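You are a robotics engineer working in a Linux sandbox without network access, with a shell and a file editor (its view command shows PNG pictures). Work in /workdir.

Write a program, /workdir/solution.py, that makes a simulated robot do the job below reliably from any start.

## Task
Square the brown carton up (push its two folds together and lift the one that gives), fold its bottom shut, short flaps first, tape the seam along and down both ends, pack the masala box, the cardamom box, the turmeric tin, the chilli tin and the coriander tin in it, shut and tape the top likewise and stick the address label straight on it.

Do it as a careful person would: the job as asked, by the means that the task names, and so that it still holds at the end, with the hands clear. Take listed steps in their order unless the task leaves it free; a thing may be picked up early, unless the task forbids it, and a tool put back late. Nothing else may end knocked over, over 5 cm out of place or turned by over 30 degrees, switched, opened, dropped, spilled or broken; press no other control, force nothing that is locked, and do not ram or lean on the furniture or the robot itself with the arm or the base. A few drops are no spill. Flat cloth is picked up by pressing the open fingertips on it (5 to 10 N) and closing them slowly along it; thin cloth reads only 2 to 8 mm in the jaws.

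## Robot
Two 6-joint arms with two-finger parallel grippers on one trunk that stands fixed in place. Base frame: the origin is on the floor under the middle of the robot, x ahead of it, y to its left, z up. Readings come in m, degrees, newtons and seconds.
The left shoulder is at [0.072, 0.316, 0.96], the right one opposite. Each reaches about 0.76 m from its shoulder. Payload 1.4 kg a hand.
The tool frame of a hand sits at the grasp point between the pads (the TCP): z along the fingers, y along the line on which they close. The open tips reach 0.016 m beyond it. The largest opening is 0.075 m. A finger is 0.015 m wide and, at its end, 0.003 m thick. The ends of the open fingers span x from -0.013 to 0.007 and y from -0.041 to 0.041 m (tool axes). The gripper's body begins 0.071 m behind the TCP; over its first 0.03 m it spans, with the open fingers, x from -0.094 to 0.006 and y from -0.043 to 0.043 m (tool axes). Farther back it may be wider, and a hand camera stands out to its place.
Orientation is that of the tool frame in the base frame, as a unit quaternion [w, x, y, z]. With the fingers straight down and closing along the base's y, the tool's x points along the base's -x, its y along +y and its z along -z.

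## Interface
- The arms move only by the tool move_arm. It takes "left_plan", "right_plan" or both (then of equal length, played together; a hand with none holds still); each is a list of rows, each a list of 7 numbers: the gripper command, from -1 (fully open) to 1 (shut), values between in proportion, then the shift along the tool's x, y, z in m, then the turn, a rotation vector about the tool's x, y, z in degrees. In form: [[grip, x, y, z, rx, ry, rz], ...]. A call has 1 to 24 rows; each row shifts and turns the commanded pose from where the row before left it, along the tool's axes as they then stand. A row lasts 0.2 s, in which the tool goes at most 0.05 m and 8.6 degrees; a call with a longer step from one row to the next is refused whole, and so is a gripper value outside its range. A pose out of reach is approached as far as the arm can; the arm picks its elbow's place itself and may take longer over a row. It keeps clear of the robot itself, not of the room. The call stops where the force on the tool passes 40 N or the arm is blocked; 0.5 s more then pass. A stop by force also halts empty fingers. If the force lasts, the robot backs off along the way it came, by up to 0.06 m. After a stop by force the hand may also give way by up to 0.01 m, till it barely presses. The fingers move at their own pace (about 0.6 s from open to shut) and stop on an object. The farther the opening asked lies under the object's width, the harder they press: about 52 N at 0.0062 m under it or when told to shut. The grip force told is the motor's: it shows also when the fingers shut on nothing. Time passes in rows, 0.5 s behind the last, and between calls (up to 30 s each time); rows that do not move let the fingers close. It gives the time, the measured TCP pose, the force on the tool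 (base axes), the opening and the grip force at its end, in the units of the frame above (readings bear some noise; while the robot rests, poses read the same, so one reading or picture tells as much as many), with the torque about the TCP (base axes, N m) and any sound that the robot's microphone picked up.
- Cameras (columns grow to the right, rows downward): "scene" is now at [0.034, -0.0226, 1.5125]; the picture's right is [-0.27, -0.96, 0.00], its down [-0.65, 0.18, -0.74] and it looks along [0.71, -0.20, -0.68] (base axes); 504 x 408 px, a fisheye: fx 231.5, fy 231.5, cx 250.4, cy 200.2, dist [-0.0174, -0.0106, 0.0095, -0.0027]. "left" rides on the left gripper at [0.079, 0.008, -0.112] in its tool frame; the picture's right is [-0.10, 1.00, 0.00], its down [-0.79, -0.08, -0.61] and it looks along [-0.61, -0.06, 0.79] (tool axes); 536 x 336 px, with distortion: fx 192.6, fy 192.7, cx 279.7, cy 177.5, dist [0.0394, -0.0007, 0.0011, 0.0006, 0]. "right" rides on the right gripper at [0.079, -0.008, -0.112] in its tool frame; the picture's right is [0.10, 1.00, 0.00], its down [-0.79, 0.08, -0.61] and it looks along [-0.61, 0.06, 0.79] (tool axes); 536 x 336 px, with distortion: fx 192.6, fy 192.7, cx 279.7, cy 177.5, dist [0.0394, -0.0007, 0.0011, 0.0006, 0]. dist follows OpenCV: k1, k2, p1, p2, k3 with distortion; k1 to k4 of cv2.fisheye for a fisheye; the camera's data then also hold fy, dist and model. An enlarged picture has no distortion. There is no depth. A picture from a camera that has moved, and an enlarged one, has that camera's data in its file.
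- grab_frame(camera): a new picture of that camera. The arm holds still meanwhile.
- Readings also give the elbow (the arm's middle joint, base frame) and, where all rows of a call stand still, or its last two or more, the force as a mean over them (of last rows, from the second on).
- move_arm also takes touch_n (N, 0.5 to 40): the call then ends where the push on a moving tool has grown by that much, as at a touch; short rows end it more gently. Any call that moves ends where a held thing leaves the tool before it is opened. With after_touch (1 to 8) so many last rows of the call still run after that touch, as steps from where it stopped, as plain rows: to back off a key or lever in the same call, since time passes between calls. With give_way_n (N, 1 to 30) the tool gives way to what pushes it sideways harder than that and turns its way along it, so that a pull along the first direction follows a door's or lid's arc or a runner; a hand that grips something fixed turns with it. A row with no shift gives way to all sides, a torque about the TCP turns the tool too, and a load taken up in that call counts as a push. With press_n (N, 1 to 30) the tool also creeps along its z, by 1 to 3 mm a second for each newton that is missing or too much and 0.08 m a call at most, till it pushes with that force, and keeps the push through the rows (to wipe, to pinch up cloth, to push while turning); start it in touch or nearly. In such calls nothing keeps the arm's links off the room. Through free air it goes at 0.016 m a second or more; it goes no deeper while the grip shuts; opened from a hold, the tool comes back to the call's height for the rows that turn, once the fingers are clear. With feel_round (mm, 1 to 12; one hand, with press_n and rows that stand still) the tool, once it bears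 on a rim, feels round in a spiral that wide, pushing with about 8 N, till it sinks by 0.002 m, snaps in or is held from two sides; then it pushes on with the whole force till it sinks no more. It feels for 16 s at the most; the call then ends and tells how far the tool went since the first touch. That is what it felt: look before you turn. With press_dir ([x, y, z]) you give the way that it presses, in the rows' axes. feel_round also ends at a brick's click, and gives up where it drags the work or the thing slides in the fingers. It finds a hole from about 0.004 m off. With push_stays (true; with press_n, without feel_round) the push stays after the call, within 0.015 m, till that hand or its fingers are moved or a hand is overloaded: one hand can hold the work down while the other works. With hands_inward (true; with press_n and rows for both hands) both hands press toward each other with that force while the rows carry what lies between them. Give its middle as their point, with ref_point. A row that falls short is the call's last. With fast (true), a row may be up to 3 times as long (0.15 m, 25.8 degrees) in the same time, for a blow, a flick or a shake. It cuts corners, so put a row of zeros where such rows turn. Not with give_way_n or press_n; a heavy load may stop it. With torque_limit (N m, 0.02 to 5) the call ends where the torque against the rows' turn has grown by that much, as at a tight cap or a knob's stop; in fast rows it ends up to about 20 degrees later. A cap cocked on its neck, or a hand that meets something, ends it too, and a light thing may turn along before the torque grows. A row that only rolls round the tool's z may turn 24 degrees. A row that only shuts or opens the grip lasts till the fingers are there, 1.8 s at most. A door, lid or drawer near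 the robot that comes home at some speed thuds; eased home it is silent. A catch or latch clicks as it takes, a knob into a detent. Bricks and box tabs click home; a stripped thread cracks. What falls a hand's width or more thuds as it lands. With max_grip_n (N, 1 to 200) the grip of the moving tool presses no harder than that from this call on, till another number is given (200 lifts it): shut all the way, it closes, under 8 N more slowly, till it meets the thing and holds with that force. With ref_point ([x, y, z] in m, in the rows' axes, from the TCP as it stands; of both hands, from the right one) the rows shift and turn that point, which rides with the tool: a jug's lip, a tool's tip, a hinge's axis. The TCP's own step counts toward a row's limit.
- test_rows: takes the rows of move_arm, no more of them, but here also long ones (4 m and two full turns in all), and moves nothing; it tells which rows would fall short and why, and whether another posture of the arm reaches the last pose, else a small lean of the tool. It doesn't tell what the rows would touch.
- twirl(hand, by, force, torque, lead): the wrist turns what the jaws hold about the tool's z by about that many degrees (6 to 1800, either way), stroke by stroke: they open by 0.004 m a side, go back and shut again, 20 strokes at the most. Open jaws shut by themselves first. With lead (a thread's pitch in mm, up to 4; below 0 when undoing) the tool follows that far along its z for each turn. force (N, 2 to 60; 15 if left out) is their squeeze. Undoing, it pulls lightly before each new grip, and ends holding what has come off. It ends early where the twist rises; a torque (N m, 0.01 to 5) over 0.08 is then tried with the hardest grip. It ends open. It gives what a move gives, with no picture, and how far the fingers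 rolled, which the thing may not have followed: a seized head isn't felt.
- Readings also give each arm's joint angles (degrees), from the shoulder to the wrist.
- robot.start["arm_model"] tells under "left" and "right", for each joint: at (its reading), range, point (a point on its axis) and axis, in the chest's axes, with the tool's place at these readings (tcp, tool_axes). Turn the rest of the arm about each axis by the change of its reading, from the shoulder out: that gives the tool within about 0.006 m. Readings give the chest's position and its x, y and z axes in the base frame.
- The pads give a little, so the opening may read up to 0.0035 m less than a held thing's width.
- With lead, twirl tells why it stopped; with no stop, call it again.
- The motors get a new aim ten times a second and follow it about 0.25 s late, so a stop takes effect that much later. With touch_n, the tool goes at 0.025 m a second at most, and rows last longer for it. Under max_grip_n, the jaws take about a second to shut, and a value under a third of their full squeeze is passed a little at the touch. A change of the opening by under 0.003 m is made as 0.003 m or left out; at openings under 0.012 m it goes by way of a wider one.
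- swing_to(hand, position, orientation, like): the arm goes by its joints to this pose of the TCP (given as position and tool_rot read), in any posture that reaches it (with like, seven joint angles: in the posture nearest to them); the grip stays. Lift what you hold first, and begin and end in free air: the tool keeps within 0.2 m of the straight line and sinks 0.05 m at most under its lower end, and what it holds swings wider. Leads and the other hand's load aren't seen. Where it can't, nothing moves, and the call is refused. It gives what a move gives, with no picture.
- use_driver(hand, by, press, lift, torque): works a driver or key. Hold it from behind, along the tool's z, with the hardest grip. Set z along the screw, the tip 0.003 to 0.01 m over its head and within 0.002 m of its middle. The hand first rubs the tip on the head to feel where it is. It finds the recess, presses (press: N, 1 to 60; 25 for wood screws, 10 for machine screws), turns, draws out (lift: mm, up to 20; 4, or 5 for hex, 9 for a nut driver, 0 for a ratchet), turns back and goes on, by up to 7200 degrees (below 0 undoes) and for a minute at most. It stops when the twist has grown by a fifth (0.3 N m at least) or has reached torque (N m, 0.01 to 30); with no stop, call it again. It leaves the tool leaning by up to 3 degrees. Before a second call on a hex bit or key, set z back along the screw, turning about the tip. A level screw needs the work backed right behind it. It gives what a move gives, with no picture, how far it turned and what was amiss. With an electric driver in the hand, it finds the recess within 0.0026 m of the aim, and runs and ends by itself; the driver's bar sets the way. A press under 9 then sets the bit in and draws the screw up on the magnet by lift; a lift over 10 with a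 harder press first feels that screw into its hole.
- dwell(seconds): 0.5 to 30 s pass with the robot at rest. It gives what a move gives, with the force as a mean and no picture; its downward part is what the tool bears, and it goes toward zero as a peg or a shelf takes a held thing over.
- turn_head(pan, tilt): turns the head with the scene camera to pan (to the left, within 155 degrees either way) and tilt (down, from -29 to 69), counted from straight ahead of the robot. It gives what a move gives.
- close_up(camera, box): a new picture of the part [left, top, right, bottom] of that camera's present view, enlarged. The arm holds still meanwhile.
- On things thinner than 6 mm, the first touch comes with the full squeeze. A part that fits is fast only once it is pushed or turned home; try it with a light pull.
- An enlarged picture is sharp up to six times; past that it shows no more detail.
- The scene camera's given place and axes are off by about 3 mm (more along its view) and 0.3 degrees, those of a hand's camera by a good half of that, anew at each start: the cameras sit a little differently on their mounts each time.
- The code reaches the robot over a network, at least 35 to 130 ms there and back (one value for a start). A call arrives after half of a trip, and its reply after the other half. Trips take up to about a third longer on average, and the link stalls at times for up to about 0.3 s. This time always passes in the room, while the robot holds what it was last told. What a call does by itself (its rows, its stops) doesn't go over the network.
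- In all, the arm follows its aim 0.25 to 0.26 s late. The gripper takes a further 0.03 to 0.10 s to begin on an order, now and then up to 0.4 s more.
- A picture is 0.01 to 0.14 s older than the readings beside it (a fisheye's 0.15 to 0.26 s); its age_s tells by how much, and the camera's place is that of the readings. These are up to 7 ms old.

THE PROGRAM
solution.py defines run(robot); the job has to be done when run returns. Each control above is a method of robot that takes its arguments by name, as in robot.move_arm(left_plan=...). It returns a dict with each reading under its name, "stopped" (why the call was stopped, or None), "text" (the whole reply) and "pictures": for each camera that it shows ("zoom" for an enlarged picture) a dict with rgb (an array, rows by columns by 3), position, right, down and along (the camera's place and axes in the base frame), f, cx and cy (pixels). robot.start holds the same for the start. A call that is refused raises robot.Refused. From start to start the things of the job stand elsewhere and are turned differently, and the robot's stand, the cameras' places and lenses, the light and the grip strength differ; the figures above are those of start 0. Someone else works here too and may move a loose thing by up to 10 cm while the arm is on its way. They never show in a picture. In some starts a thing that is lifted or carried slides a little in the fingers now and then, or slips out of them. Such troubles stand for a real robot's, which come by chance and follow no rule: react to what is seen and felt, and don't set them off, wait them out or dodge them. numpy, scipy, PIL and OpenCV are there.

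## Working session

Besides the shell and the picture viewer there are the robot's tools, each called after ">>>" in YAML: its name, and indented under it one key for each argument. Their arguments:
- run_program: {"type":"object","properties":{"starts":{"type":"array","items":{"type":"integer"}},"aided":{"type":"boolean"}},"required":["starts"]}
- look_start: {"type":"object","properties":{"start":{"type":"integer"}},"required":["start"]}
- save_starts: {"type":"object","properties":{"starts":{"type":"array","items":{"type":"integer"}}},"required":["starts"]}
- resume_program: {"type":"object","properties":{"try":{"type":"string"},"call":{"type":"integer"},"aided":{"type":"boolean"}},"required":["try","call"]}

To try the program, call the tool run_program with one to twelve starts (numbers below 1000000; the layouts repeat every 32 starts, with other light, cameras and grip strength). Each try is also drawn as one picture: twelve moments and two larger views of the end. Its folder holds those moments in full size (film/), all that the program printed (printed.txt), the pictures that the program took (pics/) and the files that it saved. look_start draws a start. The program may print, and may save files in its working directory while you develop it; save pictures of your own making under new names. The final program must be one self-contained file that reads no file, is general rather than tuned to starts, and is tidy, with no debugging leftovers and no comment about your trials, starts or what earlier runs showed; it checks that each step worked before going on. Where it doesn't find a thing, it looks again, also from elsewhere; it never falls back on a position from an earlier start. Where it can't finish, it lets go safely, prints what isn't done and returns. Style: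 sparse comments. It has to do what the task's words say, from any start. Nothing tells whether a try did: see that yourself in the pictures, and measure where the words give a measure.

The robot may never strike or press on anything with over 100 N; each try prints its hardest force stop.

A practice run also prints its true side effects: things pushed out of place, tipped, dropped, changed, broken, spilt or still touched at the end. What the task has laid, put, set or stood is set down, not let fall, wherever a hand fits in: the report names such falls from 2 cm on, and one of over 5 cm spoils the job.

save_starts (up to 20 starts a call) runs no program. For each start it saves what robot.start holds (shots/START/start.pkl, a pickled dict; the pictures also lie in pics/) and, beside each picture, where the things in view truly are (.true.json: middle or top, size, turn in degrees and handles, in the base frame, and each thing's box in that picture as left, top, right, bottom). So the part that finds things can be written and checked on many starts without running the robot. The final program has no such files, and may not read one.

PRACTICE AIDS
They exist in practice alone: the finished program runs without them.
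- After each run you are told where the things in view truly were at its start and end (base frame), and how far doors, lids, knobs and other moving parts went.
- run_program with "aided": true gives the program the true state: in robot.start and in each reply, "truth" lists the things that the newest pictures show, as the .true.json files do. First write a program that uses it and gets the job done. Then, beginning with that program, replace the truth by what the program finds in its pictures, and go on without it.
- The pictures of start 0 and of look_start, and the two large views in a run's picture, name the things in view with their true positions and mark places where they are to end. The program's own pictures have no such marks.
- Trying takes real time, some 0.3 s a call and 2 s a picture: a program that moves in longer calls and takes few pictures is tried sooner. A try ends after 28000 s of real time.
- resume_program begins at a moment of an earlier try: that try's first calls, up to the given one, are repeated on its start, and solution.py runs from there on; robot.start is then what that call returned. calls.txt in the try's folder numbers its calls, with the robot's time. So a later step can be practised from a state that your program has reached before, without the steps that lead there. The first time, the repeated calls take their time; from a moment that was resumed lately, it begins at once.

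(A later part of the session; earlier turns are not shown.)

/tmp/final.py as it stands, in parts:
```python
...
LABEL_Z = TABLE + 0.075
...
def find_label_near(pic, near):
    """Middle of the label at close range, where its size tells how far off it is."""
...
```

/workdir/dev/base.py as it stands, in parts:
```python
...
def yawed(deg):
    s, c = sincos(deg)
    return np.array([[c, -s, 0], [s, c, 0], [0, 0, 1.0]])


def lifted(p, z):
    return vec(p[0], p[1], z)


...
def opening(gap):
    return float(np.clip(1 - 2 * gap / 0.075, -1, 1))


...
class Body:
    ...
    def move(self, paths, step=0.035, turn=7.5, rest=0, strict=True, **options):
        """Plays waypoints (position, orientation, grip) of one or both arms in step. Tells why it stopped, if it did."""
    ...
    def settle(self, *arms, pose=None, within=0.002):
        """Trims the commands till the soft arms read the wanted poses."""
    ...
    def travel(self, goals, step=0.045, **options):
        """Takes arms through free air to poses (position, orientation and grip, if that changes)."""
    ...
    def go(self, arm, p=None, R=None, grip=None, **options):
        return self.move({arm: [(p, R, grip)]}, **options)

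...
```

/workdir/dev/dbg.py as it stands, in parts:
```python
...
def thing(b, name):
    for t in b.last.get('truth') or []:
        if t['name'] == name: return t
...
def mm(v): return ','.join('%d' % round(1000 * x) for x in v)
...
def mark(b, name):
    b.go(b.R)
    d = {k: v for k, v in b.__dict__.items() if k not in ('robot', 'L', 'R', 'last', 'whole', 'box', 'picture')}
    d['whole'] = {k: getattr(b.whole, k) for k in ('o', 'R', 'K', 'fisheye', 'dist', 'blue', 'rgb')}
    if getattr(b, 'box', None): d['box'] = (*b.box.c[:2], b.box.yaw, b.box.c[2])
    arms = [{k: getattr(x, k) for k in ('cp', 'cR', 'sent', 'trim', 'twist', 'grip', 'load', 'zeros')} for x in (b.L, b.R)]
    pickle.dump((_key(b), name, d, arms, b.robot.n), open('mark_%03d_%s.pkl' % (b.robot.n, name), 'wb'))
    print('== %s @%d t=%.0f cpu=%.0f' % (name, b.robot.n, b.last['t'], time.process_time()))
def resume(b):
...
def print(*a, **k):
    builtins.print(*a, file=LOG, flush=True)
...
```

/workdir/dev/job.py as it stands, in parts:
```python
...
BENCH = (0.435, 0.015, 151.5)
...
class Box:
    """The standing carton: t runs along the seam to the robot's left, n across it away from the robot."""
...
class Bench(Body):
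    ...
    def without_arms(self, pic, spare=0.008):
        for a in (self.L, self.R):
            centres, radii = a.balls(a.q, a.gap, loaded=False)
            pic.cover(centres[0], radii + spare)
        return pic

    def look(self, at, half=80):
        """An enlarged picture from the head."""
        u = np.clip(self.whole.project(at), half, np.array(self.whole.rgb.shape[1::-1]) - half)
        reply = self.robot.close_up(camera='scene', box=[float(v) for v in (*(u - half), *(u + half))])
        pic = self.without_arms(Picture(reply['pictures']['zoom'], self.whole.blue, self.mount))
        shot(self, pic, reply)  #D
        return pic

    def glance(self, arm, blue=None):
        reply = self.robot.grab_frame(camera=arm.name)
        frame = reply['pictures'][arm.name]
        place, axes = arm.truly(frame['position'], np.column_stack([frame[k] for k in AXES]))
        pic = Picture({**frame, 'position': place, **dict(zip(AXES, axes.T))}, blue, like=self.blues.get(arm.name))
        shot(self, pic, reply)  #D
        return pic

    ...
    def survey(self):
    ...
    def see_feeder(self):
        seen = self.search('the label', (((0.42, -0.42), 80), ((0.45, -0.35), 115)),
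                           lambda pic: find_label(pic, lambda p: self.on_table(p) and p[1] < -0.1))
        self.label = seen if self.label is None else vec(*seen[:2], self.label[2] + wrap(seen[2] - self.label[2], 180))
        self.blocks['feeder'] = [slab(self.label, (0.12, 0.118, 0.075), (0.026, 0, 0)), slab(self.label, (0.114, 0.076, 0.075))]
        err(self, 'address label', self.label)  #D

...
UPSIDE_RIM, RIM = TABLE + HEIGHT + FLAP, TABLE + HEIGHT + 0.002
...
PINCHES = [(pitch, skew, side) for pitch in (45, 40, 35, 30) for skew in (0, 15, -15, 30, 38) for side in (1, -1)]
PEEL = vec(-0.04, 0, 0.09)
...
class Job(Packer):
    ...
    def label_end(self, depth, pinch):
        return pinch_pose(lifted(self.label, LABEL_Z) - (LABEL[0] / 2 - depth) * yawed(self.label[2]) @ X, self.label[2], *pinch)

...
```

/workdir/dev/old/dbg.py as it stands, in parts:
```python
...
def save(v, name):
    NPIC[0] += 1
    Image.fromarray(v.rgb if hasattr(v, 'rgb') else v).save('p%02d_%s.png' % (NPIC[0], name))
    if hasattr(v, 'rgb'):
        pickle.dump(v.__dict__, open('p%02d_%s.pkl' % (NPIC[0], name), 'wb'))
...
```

View /tmp/m.png

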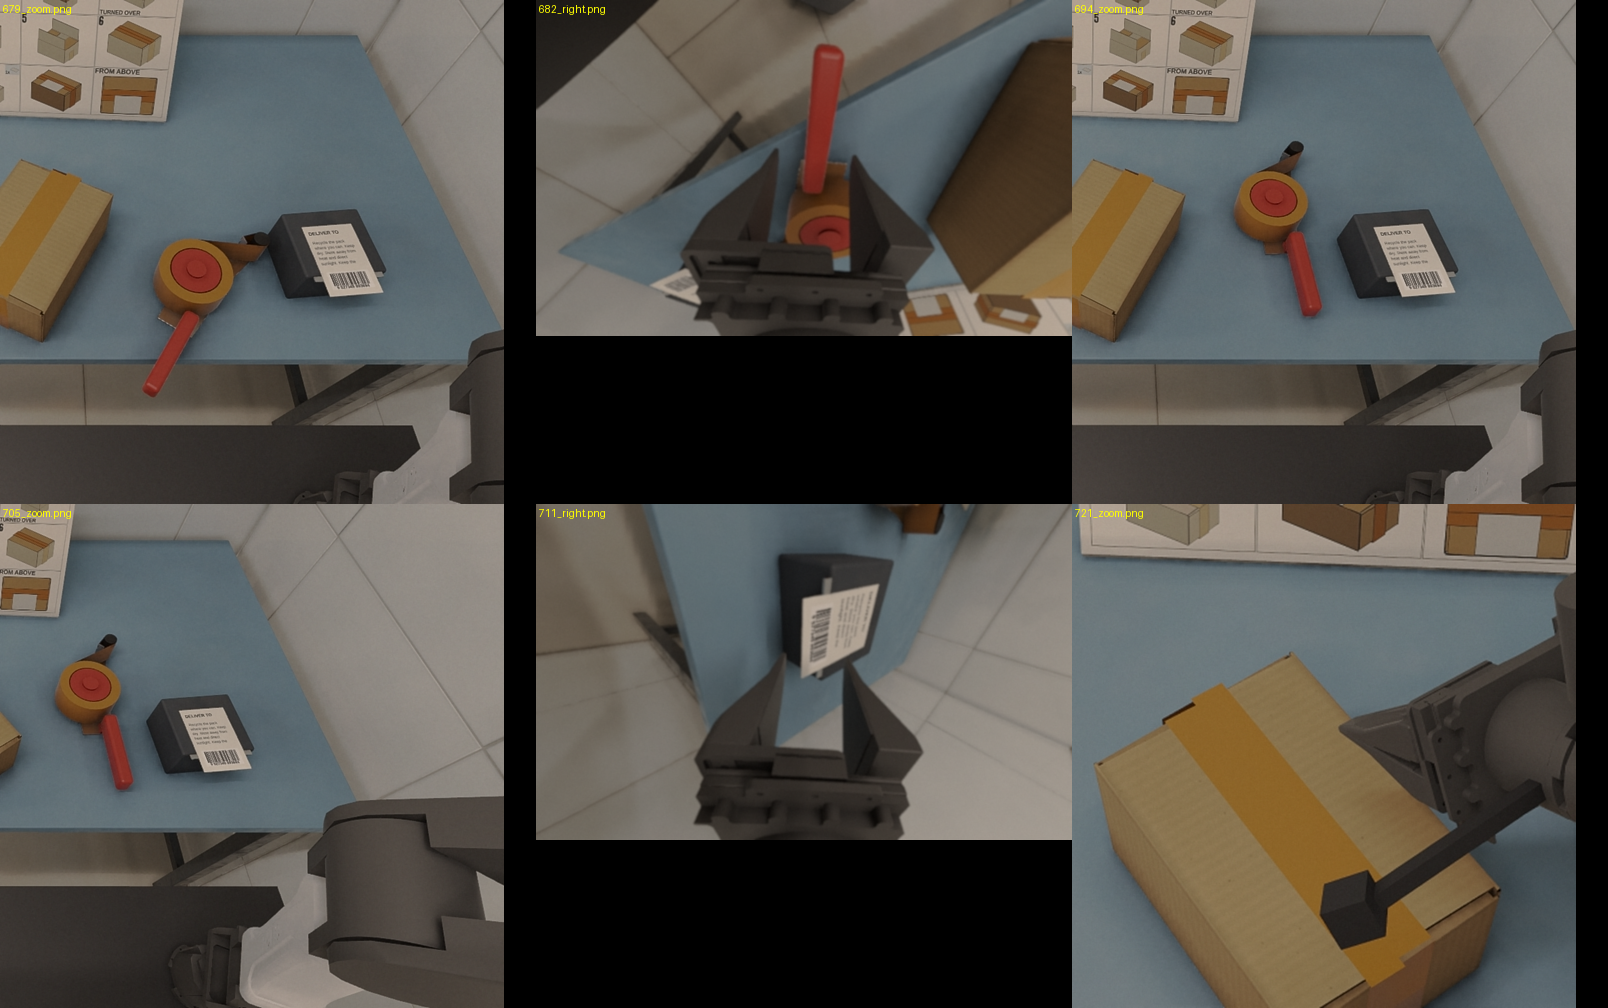

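View /tmp/m2.png

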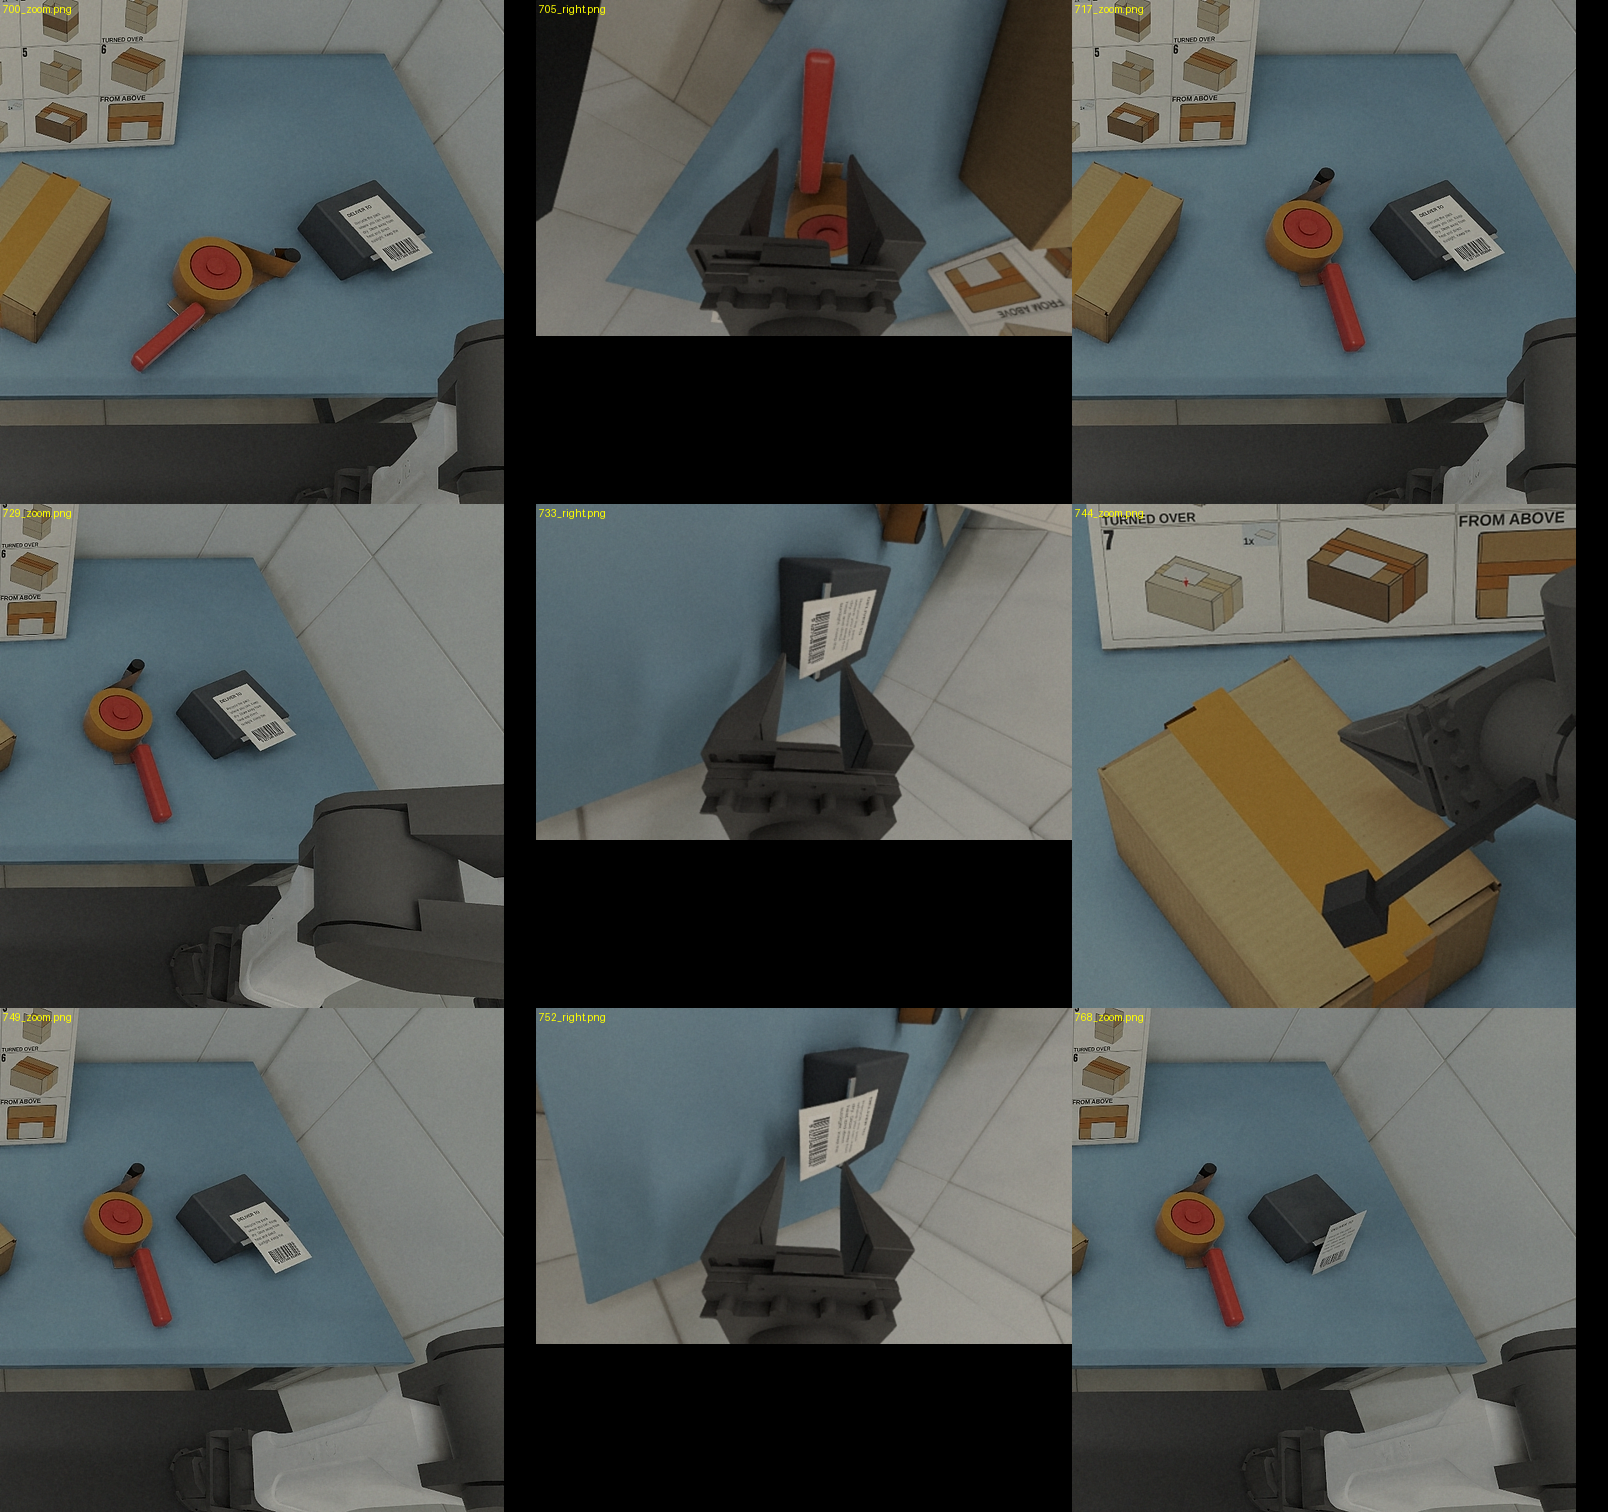

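```bash
cd /workdir/runs/161_start645/pics; python3 - <<'EOF'
from PIL import Image, ImageDraw
fs=['705_zoom','726_zoom','744_zoom','763_zoom','783_zoom']; gs=['711_right','730_right','749_right','766_right','786_right']
im=Image.new('RGB',(1500,640))
for i,(f,g) in enumerate(zip(fs,gs)):
    im.paste(Image.open(f+'.png').crop((130,160,280,310)).resize((300,300),Image.LANCZOS),(300*i,0))
    im.paste(Image.open(g+'.png').crop((200,20,400,246)).resize((300,340),Image.LANCZOS),(300*i,300))
im.save('/tmp/m.png')
EOF
cd /workdir/dev; grep -n "def pinch_label" -A62 job.py; grep -n "def stages" -A60 dbg.py 2>/dev/null || grep -ln "def stages" *.py
```

```text
1702:    def pinch_label(self, middle, depth):
1703-        """Closes the right fingers on the end that juts from the feeder; that bends it upward."""
1704-        R = self.R
1705-        aim, Q = self.label_end(depth, self.pinch)
1706-        self.travel({R: (aim - 0.04 * Q[:, 2], Q, opening(0.045))})
1707-        self.settle(R)
1708-        seen = find_label_near(self.without_arms(self.glance(R), 0.001), self.label)
1709-        print('label hover', seen is not None and mm((seen - middle) @ yawed(self.label[2])))  #D
1710-        if seen is None or np.linalg.norm(seen - middle) > 0.028:
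1711-            raise Upset('the label has been moved')
1712-        self.move({R: [(aim + seen - middle - back * Q[:, 2],) for back in (0.02, 0)]}, step=0.01)
1713-        self.settle(R)
1714-        st(self, 'atlabel', R), tr(self, 'address label')  #D
1715-        self.go(R, grip=opening(0.014), max_grip_n=200, strict=False)
1716-        st(self, 'closing', R), tr(self, 'address label')  #D
1717-        self.go(R, R.cp + 0.01 * Z, grip=1, rest=3, strict=False)
1718-        st(self, 'label', R), tr(self, 'address label')  #D
1719-        return R.gap < 0.008
1720-
1721-    def peel_label(self):
1722-        R = self.R
1723-        R.let_go()
1724-        middle, self.pinch = lifted(self.label, LABEL_Z), max(PINCHES, key=self.pinch_worth)
1725-        print('pinch', self.pinch, round(self.pinch_worth(self.pinch), 2))  #D
1726-        if not any(self.pinch_label(middle, depth) for depth in (0.013, 0.007, 0.002)):
1727-            raise Upset('the fingers close on the feeder')
1728-        clear = R.p + yawed(self.label[2]) @ PEEL
1729-        if self.go(R, clear, step=0.012, strict=False):
1730-            self.go(R, clear, step=0.012)
1731-        st(self, 'peeled', R), tr(self, 'address label')  #D
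1732-        R.load = np.array([[x, 0, z, 0.015] for x in (-0.025, 0.025) for z in (0.03, 0.06, 0.1)])
1733-
1734-    def take_label(self):
1735-        """The label is too thin to show in the opening, so only a look tells whether it has come along."""
1736-        try:
1737-            self.see_feeder()
1738-        except Failed:
1739-            if not len(self.R.load):
1740-                raise
1741-        else:
1742-            self.peel_label()
1743-
1744-    def label_hold(self, ahead, h):
1745-        return pinch_pose(self.box.at(-ahead, ASIDE, h), self.box.yaw - 180, 58, *self.pinch[1:])
1746-
1747-    def aim_label(self):
1748-        """Steers the hanging label over its place, by sight."""
1749-        R, box = self.R, self.box
1750-        p, Q = self.label_hold(-0.02, 0.11)
1751-        self.travel({R: (p, Q)})
1752-        self.settle(R)
1753-        edge = box.at(0.0293, ASIDE, 0.116)
1754-        for _ in range(4):
1755-            pic = self.look(box.at(0, ASIDE, 0.05), 45)
1756-            pic.free[:] = 1 - (self.card_in(pic) > pic.mask(box_shape((*box.c[:2], box.yaw, 0, 90, 90, 90, 90), RIM)))
1757-            seen = find_held_label(pic, edge, box.yaw - 180)
1758-            tr(self, 'address label')  #D
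1759-            if seen is None:
1760-                raise Upset('the label is not in the hand')
1761-            off, turned = lifted(seen - edge, 0), seen[2] - box.yaw + 180
1762-            if np.linalg.norm(off) < 0.007 and abs(turned) < 2:
1763-                return
1764-            R.trim, R.twist = R.trim - off, yawed(-turned) @ R.twist
131:def stages(b, names, last=None):
132-    done = resume(b)
133-    for name in names[names.index(done) + 1 if done else 0:]:
134-        try: getattr(b, name.rstrip('0123456789'))()
135-        except (Failed, Upset) as e:
136-            builtins.print('FAILED', name, e); print('FAILED', name, e); b.look(vec(0.42, 0, 0.8), 110); tr(b, 'now', 'brown carton'); return
137-        mark(b, name)
138-        if name == last: return
```

View /tmp/m.png

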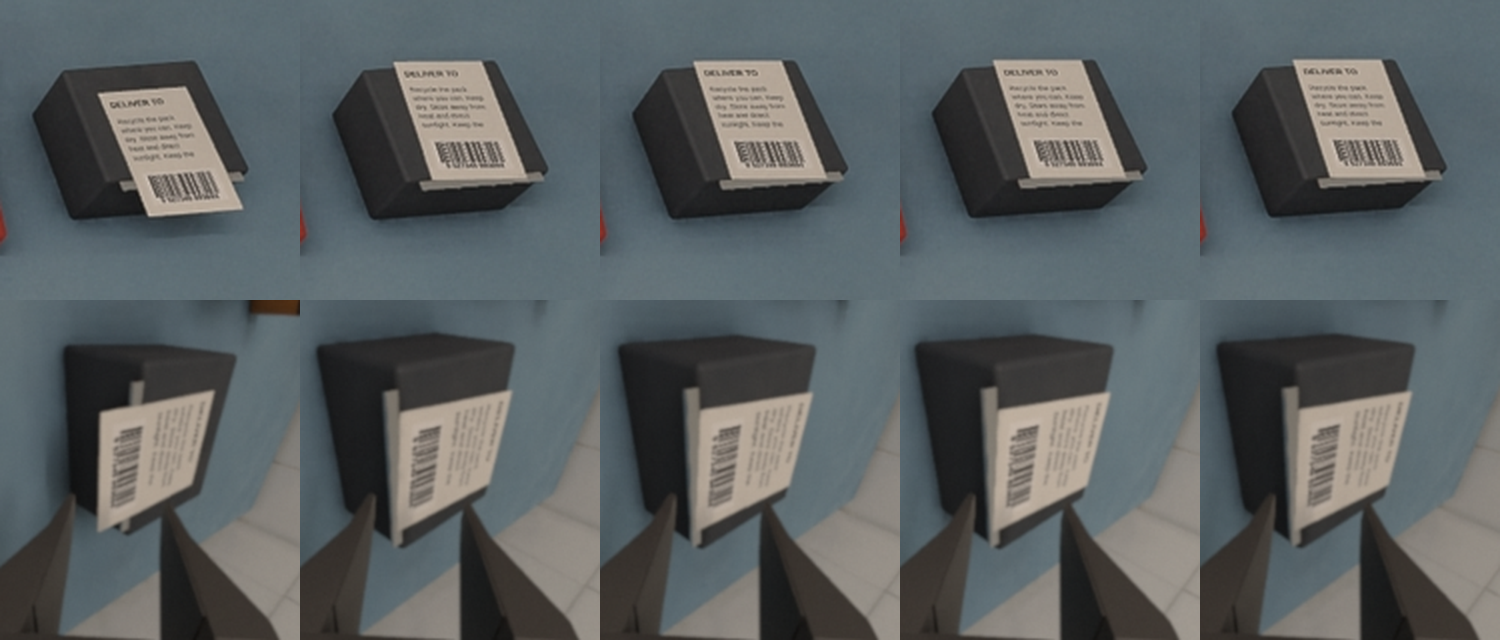

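```bash
cd /workdir/runs; sed -n '/== turn_box/,$p' 155_start413/log.txt | cut -c1-170 | head -30; echo; for d in 156* 157*; do echo "## $d"; cut -c1-170 $d/log.txt | head -32; done; echo; for f in 15[0-9]*/log.txt; do if grep -q '^pinch (' $f; then echo "${f%/*} $(sed -n '/^pinch (/,/peeled/p' $f | head -12 | grep -v '^seen' | sed 's/ \+/ /g; s/address label//; s/ r t[0-9]* / /; s/label hover/hov/; s/\[t=[0-9.]*\]//; s/ e [-0-9,]* F / F/' | tr '\n' '|' | cut -c1-290)"; fi; done | tail -34
```

```text
== turn_box @710 t=1515 cpu=133
pinch (30, 30, -1) 0.42
label hover -3,-3,2
   label r t1536 241,-375,841 e 0,-2,2 F 0,1,-2 gap 0.0
   peeled r t1538 205,-362,933 e 2,-2,1 F 0,0,-2 gap 0.0
held label [  0.042  -0.02  -14.4  ] 0.0
   T: address label 304,-400,815/-110/1
UPSET lay_label the label is not in the hand
seen box 455,-3 212,0,90,90,90,90 err 3,1 0.3 90
label -232,-161 -12.8 1.0
   T: address label 304,-400,815/-110/1 brown carton 411,61,792/32/90
AGAIN the label is not on the carton
pinch (30, 38, 1) -1.85
label hover False
UPSET lay_label the label has been moved
seen box 455,-3 213,0,90,90,90,90 err 3,1 0.5 90
label -232,-164 -17.2 1.0
   T: address label 304,-400,815/-110/1 brown carton 411,61,792/32/90
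AGAIN the label is not on the carton
pinch (30, 38, 1) -1.96
label hover False
UPSET lay_label the label has been moved
seen box 455,-3 212,0,90,90,90,90 err 3,1 0.3 90
label -232,-161 -12.8 1.0
   T: address label 304,-400,815/-110/1 brown carton 411,61,792/32/90
AGAIN the label is not on the carton
pinch (30, 38, 1) -1.97
label hover -15,-12,33
UPSET lay_label the label has been moved
seen box 455,-3 212,0,90,90,90,90 err 3,1 0.3 90

## 156_start413
resumed after turn_box 0.0005
pinch (30, 30, -1) 0.42
label hover -3,-4,2
   atlabel r t1534 242,-372,828 e 2,0,-1 F 0,0,-1 gap 45.3
   T: address label 290,-395,815/-110/0
   closing r t1535 240,-373,831 e -1,-1,2 F -2,5,3 gap 14.3
   T: address label 291,-395,819/-110/0
   label r t1537 247,-379,848 e 6,-6,9 F 1,1,3 gap 1.5
   T: address label 298,-400,830/-109/0
   peeled r t1540 213,-366,939 e 3,-1,1 F 0,0,-3 gap 0.6
   T: address label 238,-378,884/-109/66
held label [-0.004  0.002  3.15 ] 0.5901161707886657
   T: address label 475,-10,920/-56/45
held label [0.002 0.002 1.05 ] 0.5159579028304756
   T: address label 479,-9,923/-58/45
   dab l t1565 473,7,859 e 2,-6,13 F -6,6,19 gap 30.1
seen box 455,-3 212,0,90,90,90,90 err 3,1 0.3 90
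label 1,-22 -1.5 0.98
   T: address label 466,-22,845/-59/0 brown carton 411,61,792/32/90
   dab l t1596 419,-26,859 e 3,-6,13 F -5,4,23 gap 29.8
   dab l t1603 449,-6,858 e 2,-5,12 F -4,6,24 gap 29.8
   dab l t1612 481,15,859 e 2,-3,13 F -8,5,16 gap 29.8
seen box 455,-3 212,0,90,90,90,90 err 3,1 0.3 90
label 1,-22 -1.8 0.98
   T: address label 467,-22,845/-59/0 brown carton 411,61,792/32/90
== stick_label @772 t=1621 cpu=6
## 157_start413
resumed after turn_box 0.1822
pinch (40, 30, -1) 0.67
label hover -3,-2,2
   atlabel r t1572 254,-377,828 e 1,0,0 F -2,-1,2 gap 45.0
   T: address label 304,-400,815/-110/1
   closing r t1573 253,-376,827 e -1,1,-1 F -2,-1,1 gap 13.9
   T: address label 304,-401,817/-110/0
   label r t1575 258,-379,845 e 5,-2,7 F -2,4,6 gap 0.6
   T: address label 309,-403,829/-109/0
   peeled r t1577 225,-364,932 e 4,2,-3 F 0,-1,-2 gap 0.3
   T: address label 255,-380,881/-109/58
held label [-0.003  0.003  1.069] 0.6659226142191558
   T: address label 476,-10,921/-57/44
   dab l t1602 471,7,859 e 0,-7,12 F -4,3,20 gap 29.8
seen box 455,-3 213,0,90,90,90,90 err 3,1 0.5 90
label 0,-17 0.7 0.99
   T: address label 464,-17,845/-57/0 brown carton 411,61,792/32/90
   dab l t1632 417,-20,859 e 4,-4,13 F -5,4,20 gap 29.8
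   dab l t1638 444,1,858 e -1,-2,12 F -5,4,24 gap 29.8
   dab l t1646 477,18,858 e 1,-5,12 F -4,3,22 gap 29.8
seen box 455,-2 213,0,90,90,90,90 err 4,2 0.5 90
label 2,-17 1.1 0.98
   T: address label 464,-17,845/-57/0 brown carton 411,61,792/32/90
== stick_label @767 t=1654 cpu=5

153_start249 pinch (45, 0, 1) 1.05|hov -8,4,2| label 399,-481,845 F1,-1,0 gap 0.0| peeled 361,-486,935 F1,0,-2 gap 0.0|
153_start251 pinch (45, 15, 1) 0.98|hov -1,1,-4| label 367,-372,840 F1,0,-2 gap 0.3| peeled 336,-363,931 F1,1,-2 gap 0.5|
153_start252 pinch (45, 0, 1) 1.05|hov 2,0,-3| label 357,-434,840 F1,0,0 gap 0.2| peeled 321,-439,928 F0,0,-3 gap 0.2|
155_start408 pinch (45, -15, 1) 0.98|hov 2,3,-2| label 222,-541,841 F-3,0,5 gap 0.3| peeled 189,-562,929 F0,1,-3 gap 0.3|
155_start409 pinch (45, 0, 1) 1.05|hov -5,0,-1| label 404,-486,843 F1,-2,1 gap 0.2| peeled 369,-492,931 F1,0,-2 gap 0.2|
155_start410 pinch (45, 0, 1) 1.05|hov -4,7,-2| label 353,-478,841 F-1,-1,2 gap 0.3| peeled 316,-482,929 F1,0,-2 gap 0.3|
155_start411 pinch (45, 15, 1) 0.98|hov -4,-1,-2| label 363,-369,843 F1,-1,-1 gap 0.3| peeled 329,-359,933 F1,2,-3 gap 0.3|
155_start412 pinch (45, 0, 1) 1.05|hov 3,1,-4| label 358,-432,838 F0,0,-1 gap 0.2| peeled 321,-438,928 F1,0,-3 gap 0.2|
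155_start413 pinch (30, 30, -1) 0.42|hov -3,-3,2| label 241,-375,841 F0,1,-2 gap 0.0| peeled 205,-362,933 F0,0,-2 gap 0.0|pinch (30, 38, 1) -1.85|hov False|UPSET lay_label the label has been moved|label -232,-164 -17.2 1.0| T:  304,-400,815/-110/1 brown carton 411,61,792/32/90|AGAIN the label is not on
155_start414 pinch (45, 15, 1) 0.98|hov 0,8,0| label 188,-468,843 F-2,-3,2 gap 0.2| peeled 152,-460,932 F0,-1,-2 gap 0.2|
155_start415 pinch (45, 0, 1) 1.05|hov 3,3,1| label 392,-526,842 F-4,-2,4 gap 0.0| peeled 356,-540,927 F0,0,-3 gap 0.0|
155_start416 pinch (45, 0, 1) 1.05|hov -1,0,-1|  STOP stopped in row 3 (right hand): the force on the tool passed its limit at 44 N | label 360,-426,841 F-19,4,20 gap 0.3| peeled 323,-411,928 F1,-1,-2 gap 0.3|
155_start417 pinch (45, 0, 1) 1.05|hov 0,5,-4| label 295,-415,840 F-1,-1,2 gap 0.3| peeled 256,-423,928 F0,0,-1 gap 0.3|
155_start418 pinch (45, 0, 1) 1.05|hov -4,2,2| label 342,-367,845 F-1,-1,2 gap 0.0| peeled 301,-368,930 F0,1,-3 gap 0.0|
155_start419 pinch (45, 0, 1) 1.05|hov 0,-1,-1| label 444,-414,841 F1,-1,-1 gap 0.4| peeled 406,-413,932 F0,1,-2 gap 0.4|
156_start413 pinch (30, 30, -1) 0.42|hov -3,-4,2| atlabel 242,-372,828 F0,0,-1 gap 45.3| T:  290,-395,815/-110/0| closing 240,-373,831 F-2,5,3 gap 14.3| T:  291,-395,819/-110/0| label 247,-379,848 F1,1,3 gap 1.5| T:  298,-400,830/-109/0| peeled 213,-366,939 F0,0,-3 gap 0.6|
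157_start413 pinch (40, 30, -1) 0.67|hov -3,-2,2| atlabel 254,-377,828 F-2,-1,2 gap 45.0| T:  304,-400,815/-110/1| closing 253,-376,827 F-2,-1,1 gap 13.9| T:  304,-401,817/-110/0| label 258,-379,845 F-2,4,6 gap 0.6| T:  309,-403,829/-109/0| peeled 225,-364,932 F0,-1,-2 gap 0.3|
158_start420 pinch (45, 0, 1) 1.05|hov -2,0,-5| atlabel 347,-431,821 F1,-2,0 gap 44.6| T:  405,-430,815/-90/0| closing 347,-431,821 F1,-2,-2 gap 13.7| T:  405,-430,815/-90/0| label 355,-432,840 F1,-1,1 gap 0.1| T:  414,-432,829/-91/0| peeled 319,-435,930 F1,1,-2 gap 0.1|
158_start421 pinch (45, 0, 1) 1.05|hov -3,2,-4| atlabel 347,-451,822 F0,-3,-1 gap 44.5| T:  404,-446,815/-85/0| closing 346,-451,822 F-1,0,1 gap 13.6| T:  404,-446,815/-85/0| label 354,-451,840 F-1,-3,3 gap 0.3| T:  412,-447,828/-86/0| peeled 319,-460,928 F0,0,-2 gap 0.3|
158_start422 pinch (45, 0, 1) 1.05|hov -1,2,-3| atlabel 384,-587,823 F-3,5,1 gap 44.7| T:  433,-562,815/-62/0| closing 383,-588,822 F-1,-2,1 gap 14.1| T:  433,-562,815/-62/0| label 388,-585,840 F-4,-1,4 gap 0.3| T:  438,-560,827/-63/0| peeled 357,-605,927 F1,-1,-3 gap 0.3|
158_start424 pinch (45, 0, 1) 1.05|hov -3,-1,-1| atlabel 302,-478,825 F1,-2,-2 gap 44.7| T:  361,-486,815/-98/0| closing 301,-479,825 F0,-1,-2 gap 13.7| T:  361,-486,816/-98/0| label 308,-481,843 F1,-1,1 gap 0.1| T:  370,-489,829/-99/0| peeled 271,-479,932 F2,0,-2 gap 0.1|
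158_start425 pinch (40, 0, 1) 0.93|hov -5,3,1| atlabel 266,-483,827 F-1,2,0 gap 44.5| T:  325,-476,815/-81/0| closing 265,-483,827 F0,-1,-1 gap 13.6| T:  325,-476,816/-81/0| label 272,-481,844 F-1,0,4 gap 0.2| T:  331,-474,834/-82/0| peeled 235,-489,931 F1,0,-2 gap 0.2|
158_start426 pinch (45, 0, 1) 1.05|hov -1,-1,-4| atlabel 292,-517,822 F0,-1,2 gap 45.5| T:  345,-500,815/-75/0| closing 292,-518,821 F-1,0,2 gap 14.6| T:  345,-500,815/-75/0| label 297,-516,839 F-6,-2,8 gap 0.3| T:  350,-500,827/-77/0| peeled 253,-528,922 F0,-1,-3 gap 0.3|
158_start427 pinch (45, 0, 1) 1.05|hov -2,2,-2| atlabel 399,-552,824 F-2,3,1 gap 44.7| T:  452,-529,815/-67/0| closing 398,-553,823 F-2,3,1 gap 13.8| T:  452,-529,816/-67/0| label 402,-551,841 F-1,-4,4 gap 0.3| T:  456,-528,828/-67/0| peeled 367,-570,926 F1,0,-1 gap 0.3|
158_start445 pinch (30, 30, -1) 0.42|hov 2,-3,-1| atlabel 244,-371,825 F-2,-1,0 gap 45.5| T:  290,-395,815/-110/0|  STOP stopped in row 1 (right hand): the held thing left the tool| closing 242,-375,830 F-3,3,5 gap 13.6| T:  293,-397,820/-108/0| label 246,-377,845 F-2,7,5 gap 2.9| T:  297,-398,829/-108
158_start446 pinch (45, 15, 1) 0.98|hov -2,7,4| atlabel 182,-471,831 F2,3,1 gap 44.7| T:  240,-480,815/-97/0| closing 181,-471,831 F0,2,1 gap 13.8| T:  240,-480,818/-97/0| label 185,-470,845 F0,-2,0 gap 0.3| T:  244,-481,828/-99/0| peeled 148,-465,935 F1,0,-2 gap 0.3|
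158_start450 pinch (45, 0, 1) 1.05|hov -3,4,1| atlabel 338,-368,827 F2,0,-2 gap 45.3| T:  397,-371,815/-89/0| closing 338,-369,826 F-1,1,0 gap 14.4| T:  397,-371,817/-89/0| label 344,-368,844 F0,-1,1 gap 0.0| T:  404,-371,828/-89/0| peeled 306,-371,932 F1,1,-2 gap 0.0|
158_start469 pinch (30, 0, 1) 0.68|hov -1,3,-4| atlabel 270,-372,826 F0,-1,-3 gap 45.2| T:  324,-373,815/-89/0|  STOP stopped in row 1 (right hand): the held thing left the tool| closing 269,-370,826 F-6,-2,7 gap 14.5| T:  324,-373,818/-90/0| label 278,-369,844 F-13,-4,21 gap 0.3| T:  332,-372,831/-90/
159_start518 pinch (45, 0, 1) 1.05|hov 0,1,2| atlabel 383,-586,828 F0,0,1 gap 45.2| T:  433,-562,815/-62/0| closing 381,-587,825 F-1,-3,1 gap 14.4| T:  433,-562,815/-62/0| label 386,-583,843 F-5,-2,5 gap 0.2| T:  439,-560,827/-64/0| peeled 355,-601,929 F0,0,-2 gap 0.0|
159_start522 pinch (45, 0, 1) 1.05|hov -1,3,-2| atlabel 290,-512,825 F0,1,2 gap 45.4| T:  345,-500,815/-75/0| closing 289,-514,823 F-2,-1,2 gap 14.5| T:  345,-500,815/-75/0| label 294,-513,841 F-4,-4,5 gap 0.2| T:  351,-499,827/-76/0| peeled 259,-526,930 F2,0,-2 gap 0.2|
159_start550 pinch (45, 0, 1) 1.05|hov 2,1,-4| atlabel 383,-588,823 F0,0,2 gap 44.5| T:  433,-562,815/-62/0| closing 383,-588,822 F0,-2,2 gap 14.3| T:  433,-562,815/-62/0| label 388,-585,840 F-3,-3,5 gap 0.3| T:  438,-560,827/-63/0| peeled 355,-604,929 F0,0,-2 gap 0.3|
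159_start554 pinch (45, 0, 1) 1.05|hov 1,2,-4| atlabel 293,-515,821 F0,-3,0 gap 45.3| T:  345,-500,815/-75/0| closing 293,-516,820 F-2,1,1 gap 14.6| T:  345,-500,816/-75/0| label 298,-515,838 F-2,-2,4 gap 0.3| T:  351,-499,828/-75/0| peeled 262,-527,924 F1,0,-2 gap 0.3|
159_start586 pinch (45, 0, 1) 1.05|hov -1,3,-2| atlabel 290,-512,823 F0,1,1 gap 44.6| T:  345,-500,815/-75/0| closing 289,-513,822 F-1,0,1 gap 13.6| T:  345,-500,815/-75/0| label 294,-512,840 F-3,-2,5 gap 0.3| T:  350,-499,828/-76/0| peeled 257,-525,926 F1,0,-2 gap 0.3|
159_start618 pinch (45, 0, 1) 1.05|hov 0,3,-7| atlabel 293,-513,819 F0,0,2 gap 45.4| T:  345,-500,815/-75/0| closing 293,-513,820 F-3,-1,4 gap 14.4| T:  345,-500,816/-75/0| label 298,-511,836 F-2,1,4 gap 0.2| T:  351,-500,827/-77/0| peeled 261,-525,921 F0,0,-2 gap 0.2|
```

```bash
cd /workdir/dev; sed -n 1,130p dbg.py | cut -c1-220; cat mk.sh
```

```text
# ---- development helpers ----
from PIL import Image
import pickle, time, glob, sys
np.set_printoptions(precision=4, suppress=True, linewidth=200)
NPIC = [0]
def shot(b, v, reply=None):
    NPIC[0] += 1
    f = sys._getframe(2); names = []
    while f and len(names) < 1:
        if f.f_code.co_name not in ('search', 'find', '<lambda>', 'look', 'glance'): names.append(f.f_code.co_name)
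        f = f.f_back
    name = 'p%03d_%s' % (NPIC[0], names[0])
    Image.fromarray(v.rgb).save(name + '.png')
    if reply and reply.get('truth'): b.last['truth'] = reply['truth']
    d = {k: getattr(v, k) for k in ('o', 'R', 'K', 'fisheye', 'dist', 'blue')}
    d.update(truth=reply and reply.get('truth'), q=(b.L.q, b.R.q), gap=(b.L.gap, b.R.gap), free=np.packbits(v.free > 0))
    pickle.dump(d, open(name + '.pkl', 'wb'))
PEEK = (); ZEROS = None; MARK = '/workdir/runs/*/mark_*.pkl'
def st(b, tag, *arms):
    if tag in PEEK: b.look((arms or (b.R,))[0].p - 0.05 * Z, 85)
    for a in arms or (b.L, b.R):
        print('  ', tag, a.name[0], 't%.0f' % b.last['t'], mm(a.p), 'e', mm(a.p - a.cp), 'F', mm(a.force / 1000), 'gap %.1f' % (1000 * a.gap))
def tr(b, *keys):
    out = []
    for t in b.last.get('truth') or []:
        n = t['name'].replace('brown carton ', '')
        if 'now' in t and 'now' in keys and not (abs(t['now']) < 2.5 or 'wall' in n and abs(t['now'] - 90) < 3.5): out.append('%s=%.0f' % (''.join(w[0] for w in n.split()), t['now']))
        elif t['name'] in keys: out.append('%s %s/%.0f/%s' % (n, mm(t.get('centre', t.get('top'))), t.get('yaw'), t.get('tilt')))
    if out: print('   T:', ' '.join(sorted(out)))
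def thing(b, name):
    for t in b.last.get('truth') or []:
        if t['name'] == name: return t
def err(b, name, pose):
    t = thing(b, name if name not in ('flat', 'tube', 'box') else 'brown carton'); more = ''
    if not t: return print('seen', name, np.round(pose, 3)) if 'gun' not in name else None
    c, yaw = np.array(t['centre']), t['yaw']
    if name in ('flat', 'tube'):
        yaw += 90; c = c - 0.075 * yawed(yaw) @ Y
        w = thing(b, 'brown carton left wall') or thing(b, 'brown carton right wall'); more = w and w['now']
    if name == 'address label': yaw += 90
    if name == 'box':
        d = min((s * 0.0765 * yawed(yaw - pose[3]) @ Y for s in (1, -1)), key=lambda d: np.linalg.norm((c + d)[:2] - pose[:2])); c = c + d; more = t['tilt']
    e = (1000 * (pose[:2] - c[:2])).round()
    if name not in ('box', 'tube', 'flat'):
        if np.abs(e).max() < 5.5 and ('tin' in name or abs(wrap(pose[2] - yaw, 180)) < 6): return
    print('seen', name, mm(pose[:2]), mm(pose[2:] / 1000), 'err', mm(e / 1000), round(wrap(pose[2] - yaw, 180), 1), more)
def truebox(b):
    t = thing(b, 'brown carton')
    if not t: return b.box
    c = np.array(t['centre']); k = min((t['yaw'], t['yaw'] + 180), key=lambda a: abs(wrap(a - b.box.yaw)))
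    n = yawed(k - 90) @ X
    c = min((c + s * 0.0765 * n for s in (1, -1)), key=lambda p: np.linalg.norm((p - b.box.c)[:2]))
    return Box(*c[:2], k, b.box.c[2])
def gunerr(b):
    g = thing(b, 'red tape gun')
    if not g: return ''
    c, h = np.array(g['centre']), np.array(g['handles'][0])
    ec, eh = c - b.on_gun(vec(0, 0, 0.029)), h - b.on_gun(vec(-0.0927, -0.0178, 0.029))
    e = ec + 1.5 * (ec - eh)
    return 'err ' + mm(b.box.local(b.box.c + e)) + ' true ' + mm(truebox(b).local(b.on_gun(ROLLER) + e))
def gunseen(b):
    t = thing(b, 'red tape gun'); p, G = gun_frame(b.gun)
    if t:
        e = (p + G @ (0, 0, 0.029) - t['centre'], p + G @ (-0.0927, -0.0178, 0.029) - t['handles'][0])
        if np.abs(e).max() > 0.006 or len(b.gun) > 3: print('seen gun', b.gun.round(3), 'err', mm(e[0]), mm(e[1]), 'tilt', t.get('tilt'), round(np.degrees(np.arccos(G[2, 2]))))
def mm(v): return ','.join('%d' % round(1000 * x) for x in v)
def intrue(b, name, s, w):
    t = thing(b, name)
    if t: print('   inside', name, mm(truebox(b).local(np.array(t['centre'])) - (s, w, -0.077)), round(wrap(t['yaw'] - b.box.yaw, 180)), t.get('tilt'))
_take = Body.take
_KNOWN = ('stopped', 'text', 'truth', 'pictures', 'chest', 'head pan', '_position', '_tool_rot', '_contact_force', '_mean force', '_wrist_torque', '_finger_gap', '_gripper_force', '_joint angles', '_elbow', 'joints allow
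def _logtake(self, r):
    for k in r:
        if k != 't' and not any(s in k for s in _KNOWN) and not (k == 'heard' and set(r[k].split(', ')) == {'rip'}): print('   [t=%s] %s: %s' % (r.get('t'), k, r[k]))
    if r.get('stopped'): print('   [t=%s] STOP %s' % (r.get('t'), r['stopped'].split(';')[0].split('(the read')[0]))
    return _take(self, r)
Body.take = _logtake
_route = Body.route
def _logroute(self, arm, goal, gap, **k):
    self.lack = 0, 0
    way = _route(self, arm, goal, gap, **k)
    if self.lack[0] > 0.007: print('   LACK route', arm.name, mm(self.lack[:1]), sys._getframe(2).f_code.co_name)
    Q = np.vstack([np.linspace(a, b, 2 + int(np.abs(b - a).max() / 0.07)) for a, b in zip(way, way[1:])])
    r = self.room(arm, Q, gap)
    if r.min() < min(r[0], r[-1], 0.015) - 0.006 or r[-1] < -0.004: print('   TIGHT route', arm.name, r[[0, r.argmin(), -1]].round(3), sys._getframe(2).f_code.co_name)
    return way
Body.route = _logroute
class Counted:
    def __init__(self, robot): self.__dict__.update(real=robot, n=0)
    def __getattr__(self, k):
        v = getattr(self.real, k)
        if k in ('start', 'Refused'): return v
        def call(*a, **kw):
            self.n += 1
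            return v(*a, **kw)
        return call
def _key(b): return np.r_[b.last['t'] * 0.002, b.last['left_position'], b.last['right_position']]
def mark(b, name):
    b.go(b.R)
    d = {k: v for k, v in b.__dict__.items() if k not in ('robot', 'L', 'R', 'last', 'whole', 'box', 'picture')}
    d['whole'] = {k: getattr(b.whole, k) for k in ('o', 'R', 'K', 'fisheye', 'dist', 'blue', 'rgb')}
    if getattr(b, 'box', None): d['box'] = (*b.box.c[:2], b.box.yaw, b.box.c[2])
    arms = [{k: getattr(x, k) for k in ('cp', 'cR', 'sent', 'trim', 'twist', 'grip', 'load', 'zeros')} for x in (b.L, b.R)]
    pickle.dump((_key(b), name, d, arms, b.robot.n), open('mark_%03d_%s.pkl' % (b.robot.n, name), 'wb'))
    print('== %s @%d t=%.0f cpu=%.0f' % (name, b.robot.n, b.last['t'], time.process_time()))
def resume(b):
    b.robot = Counted(b.robot)
    if b.last['t'] < 0.5: return None
    best = min(((np.abs(m[0] - _key(b)).sum(), i, m) for i, m in enumerate(pickle.load(open(f, 'rb')) for f in sorted(glob.glob(MARK))[::-1][:500])), key=lambda k: (round(k[0], 3), k[1]))
    _, name, d, arms, b.robot.n = best[2]
    w = Picture.__new__(Picture); w.__dict__.update(d['whole']); d['whole'] = w
    if 'box' in d: d['box'] = Box(*d['box'])
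    d['blocks']['trunk'] = b.blocks['trunk']
    if 'box' in d and d['box'].c[2] < 0.87: d['box'].c[2] = RIM
    d['goods'] = {n: np.r_[p, 0][:4] for n, p in d['goods'].items()}
    b.__dict__.update(d); b.note_card(*b.card)
    for x, s in zip((b.L, b.R), arms):
        x.__dict__.update(s)
        if 'zeros' in s: x.rezero(x.zeros); x.read(b.last)
        elif ZEROS: x.rezero(np.radians(ZEROS[x.name])); x.read(b.last); x.cp, x.cR = x.sent = x.truly(*x.sent)
    if '*' not in MARK: b.L.resync(); b.R.resync()
    print('resumed after', name, round(best[0], 4))
    if name in ('crease_flaps', 'shut_short'):
        b.see_box(b.box.c[2], tuple(b.flaps)); b.true_tube(tuple(b.flaps))
    return name
import builtins
LOG = open('log.txt', 'w')
def print(*a, **k):
    builtins.print(*a, file=LOG, flush=True)
#!/bin/bash
cd /workdir/dev; cat base.py see.py job.py dbg.py "$@" > /workdir/solution.py; python3 -m py_compile /workdir/solution.py; python3 -m pyflakes /workdir/solution.py 2>/dev/null
```

```bash
cd /workdir/dev; cat > e9.py <<'EOF'
def lab(b):
    t = thing(b, 'address label')
    return t and mm((np.array(t['centre']) - b.lab0) @ yawed(b.label[2])) + '/%s' % t.get('tilt')
def note(b, tag, pic=True):
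    R = b.R
    if pic: b.glance(R)
    builtins.print(tag, 'tip', mm((R.tip - b.lab0) @ yawed(b.label[2]) + 0.057 * X), 'F', mm(R.force @ yawed(b.label[2]) / 1000), 'g%.1f' % (1000 * R.gap), 'lab', lab(b), (b.last.get('stopped') or '')[30:60])
def approach(b, depth, dz=0.0, pinch=None):
    R = b.R
    b.see_feeder(); b.lab0 = np.array(thing(b, 'address label')['centre'])
    middle, b.pinch = lifted(b.label, LABEL_Z), pinch or max(PINCHES, key=b.pinch_worth)
    aim, Q = b.label_end(0.013, b.pinch)
    b.travel({R: (aim - 0.04 * Q[:, 2], Q, opening(0.045))}); b.settle(R)
    seen = find_label_near(b.without_arms(b.glance(R), 0.001), b.label)
    aim = b.label_end(depth, b.pinch)[0] + dz * Z
    builtins.print(b.pinch, 'depth', depth, 'seen', mm((seen - b.lab0) @ yawed(b.label[2])))
    b.move({R: [(aim + seen - middle - back * Q[:, 2],) for back in (0.02, 0)]}, step=0.01); b.settle(R)
    note(b, 'at')
    return Q
def peel(b):
    R = b.R
    clear = R.p + yawed(b.label[2]) @ PEEL
    if b.go(R, clear, step=0.012, strict=False):
        note(b, 'stop'); b.go(R, clear, step=0.012, strict=False)
    note(b, 'peeled'); b.look(R.p - 0.03 * Z, 40)
def run(robot):
    b = Job(robot)
    if not resume(b): b.survey(); mark(b, 'survey')
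    b.box = Box(*BENCH[:2], 210, RIM)
    trial(b, b.R)
EOF
cat > /tmp/x.py <<'EOF'
def trial(b, R):
    approach(b, 0.013)
    for g in (0.022, 0.014, 0.009, 0.005):
        b.go(R, grip=opening(g), max_grip_n=200, strict=False); note(b, 'close')
    b.go(R, grip=1, rest=2, strict=False); note(b, 'shut')
    peel(b)
EOF
./mk.sh e9.py /tmp/x.py
```

```text
(no output)
```

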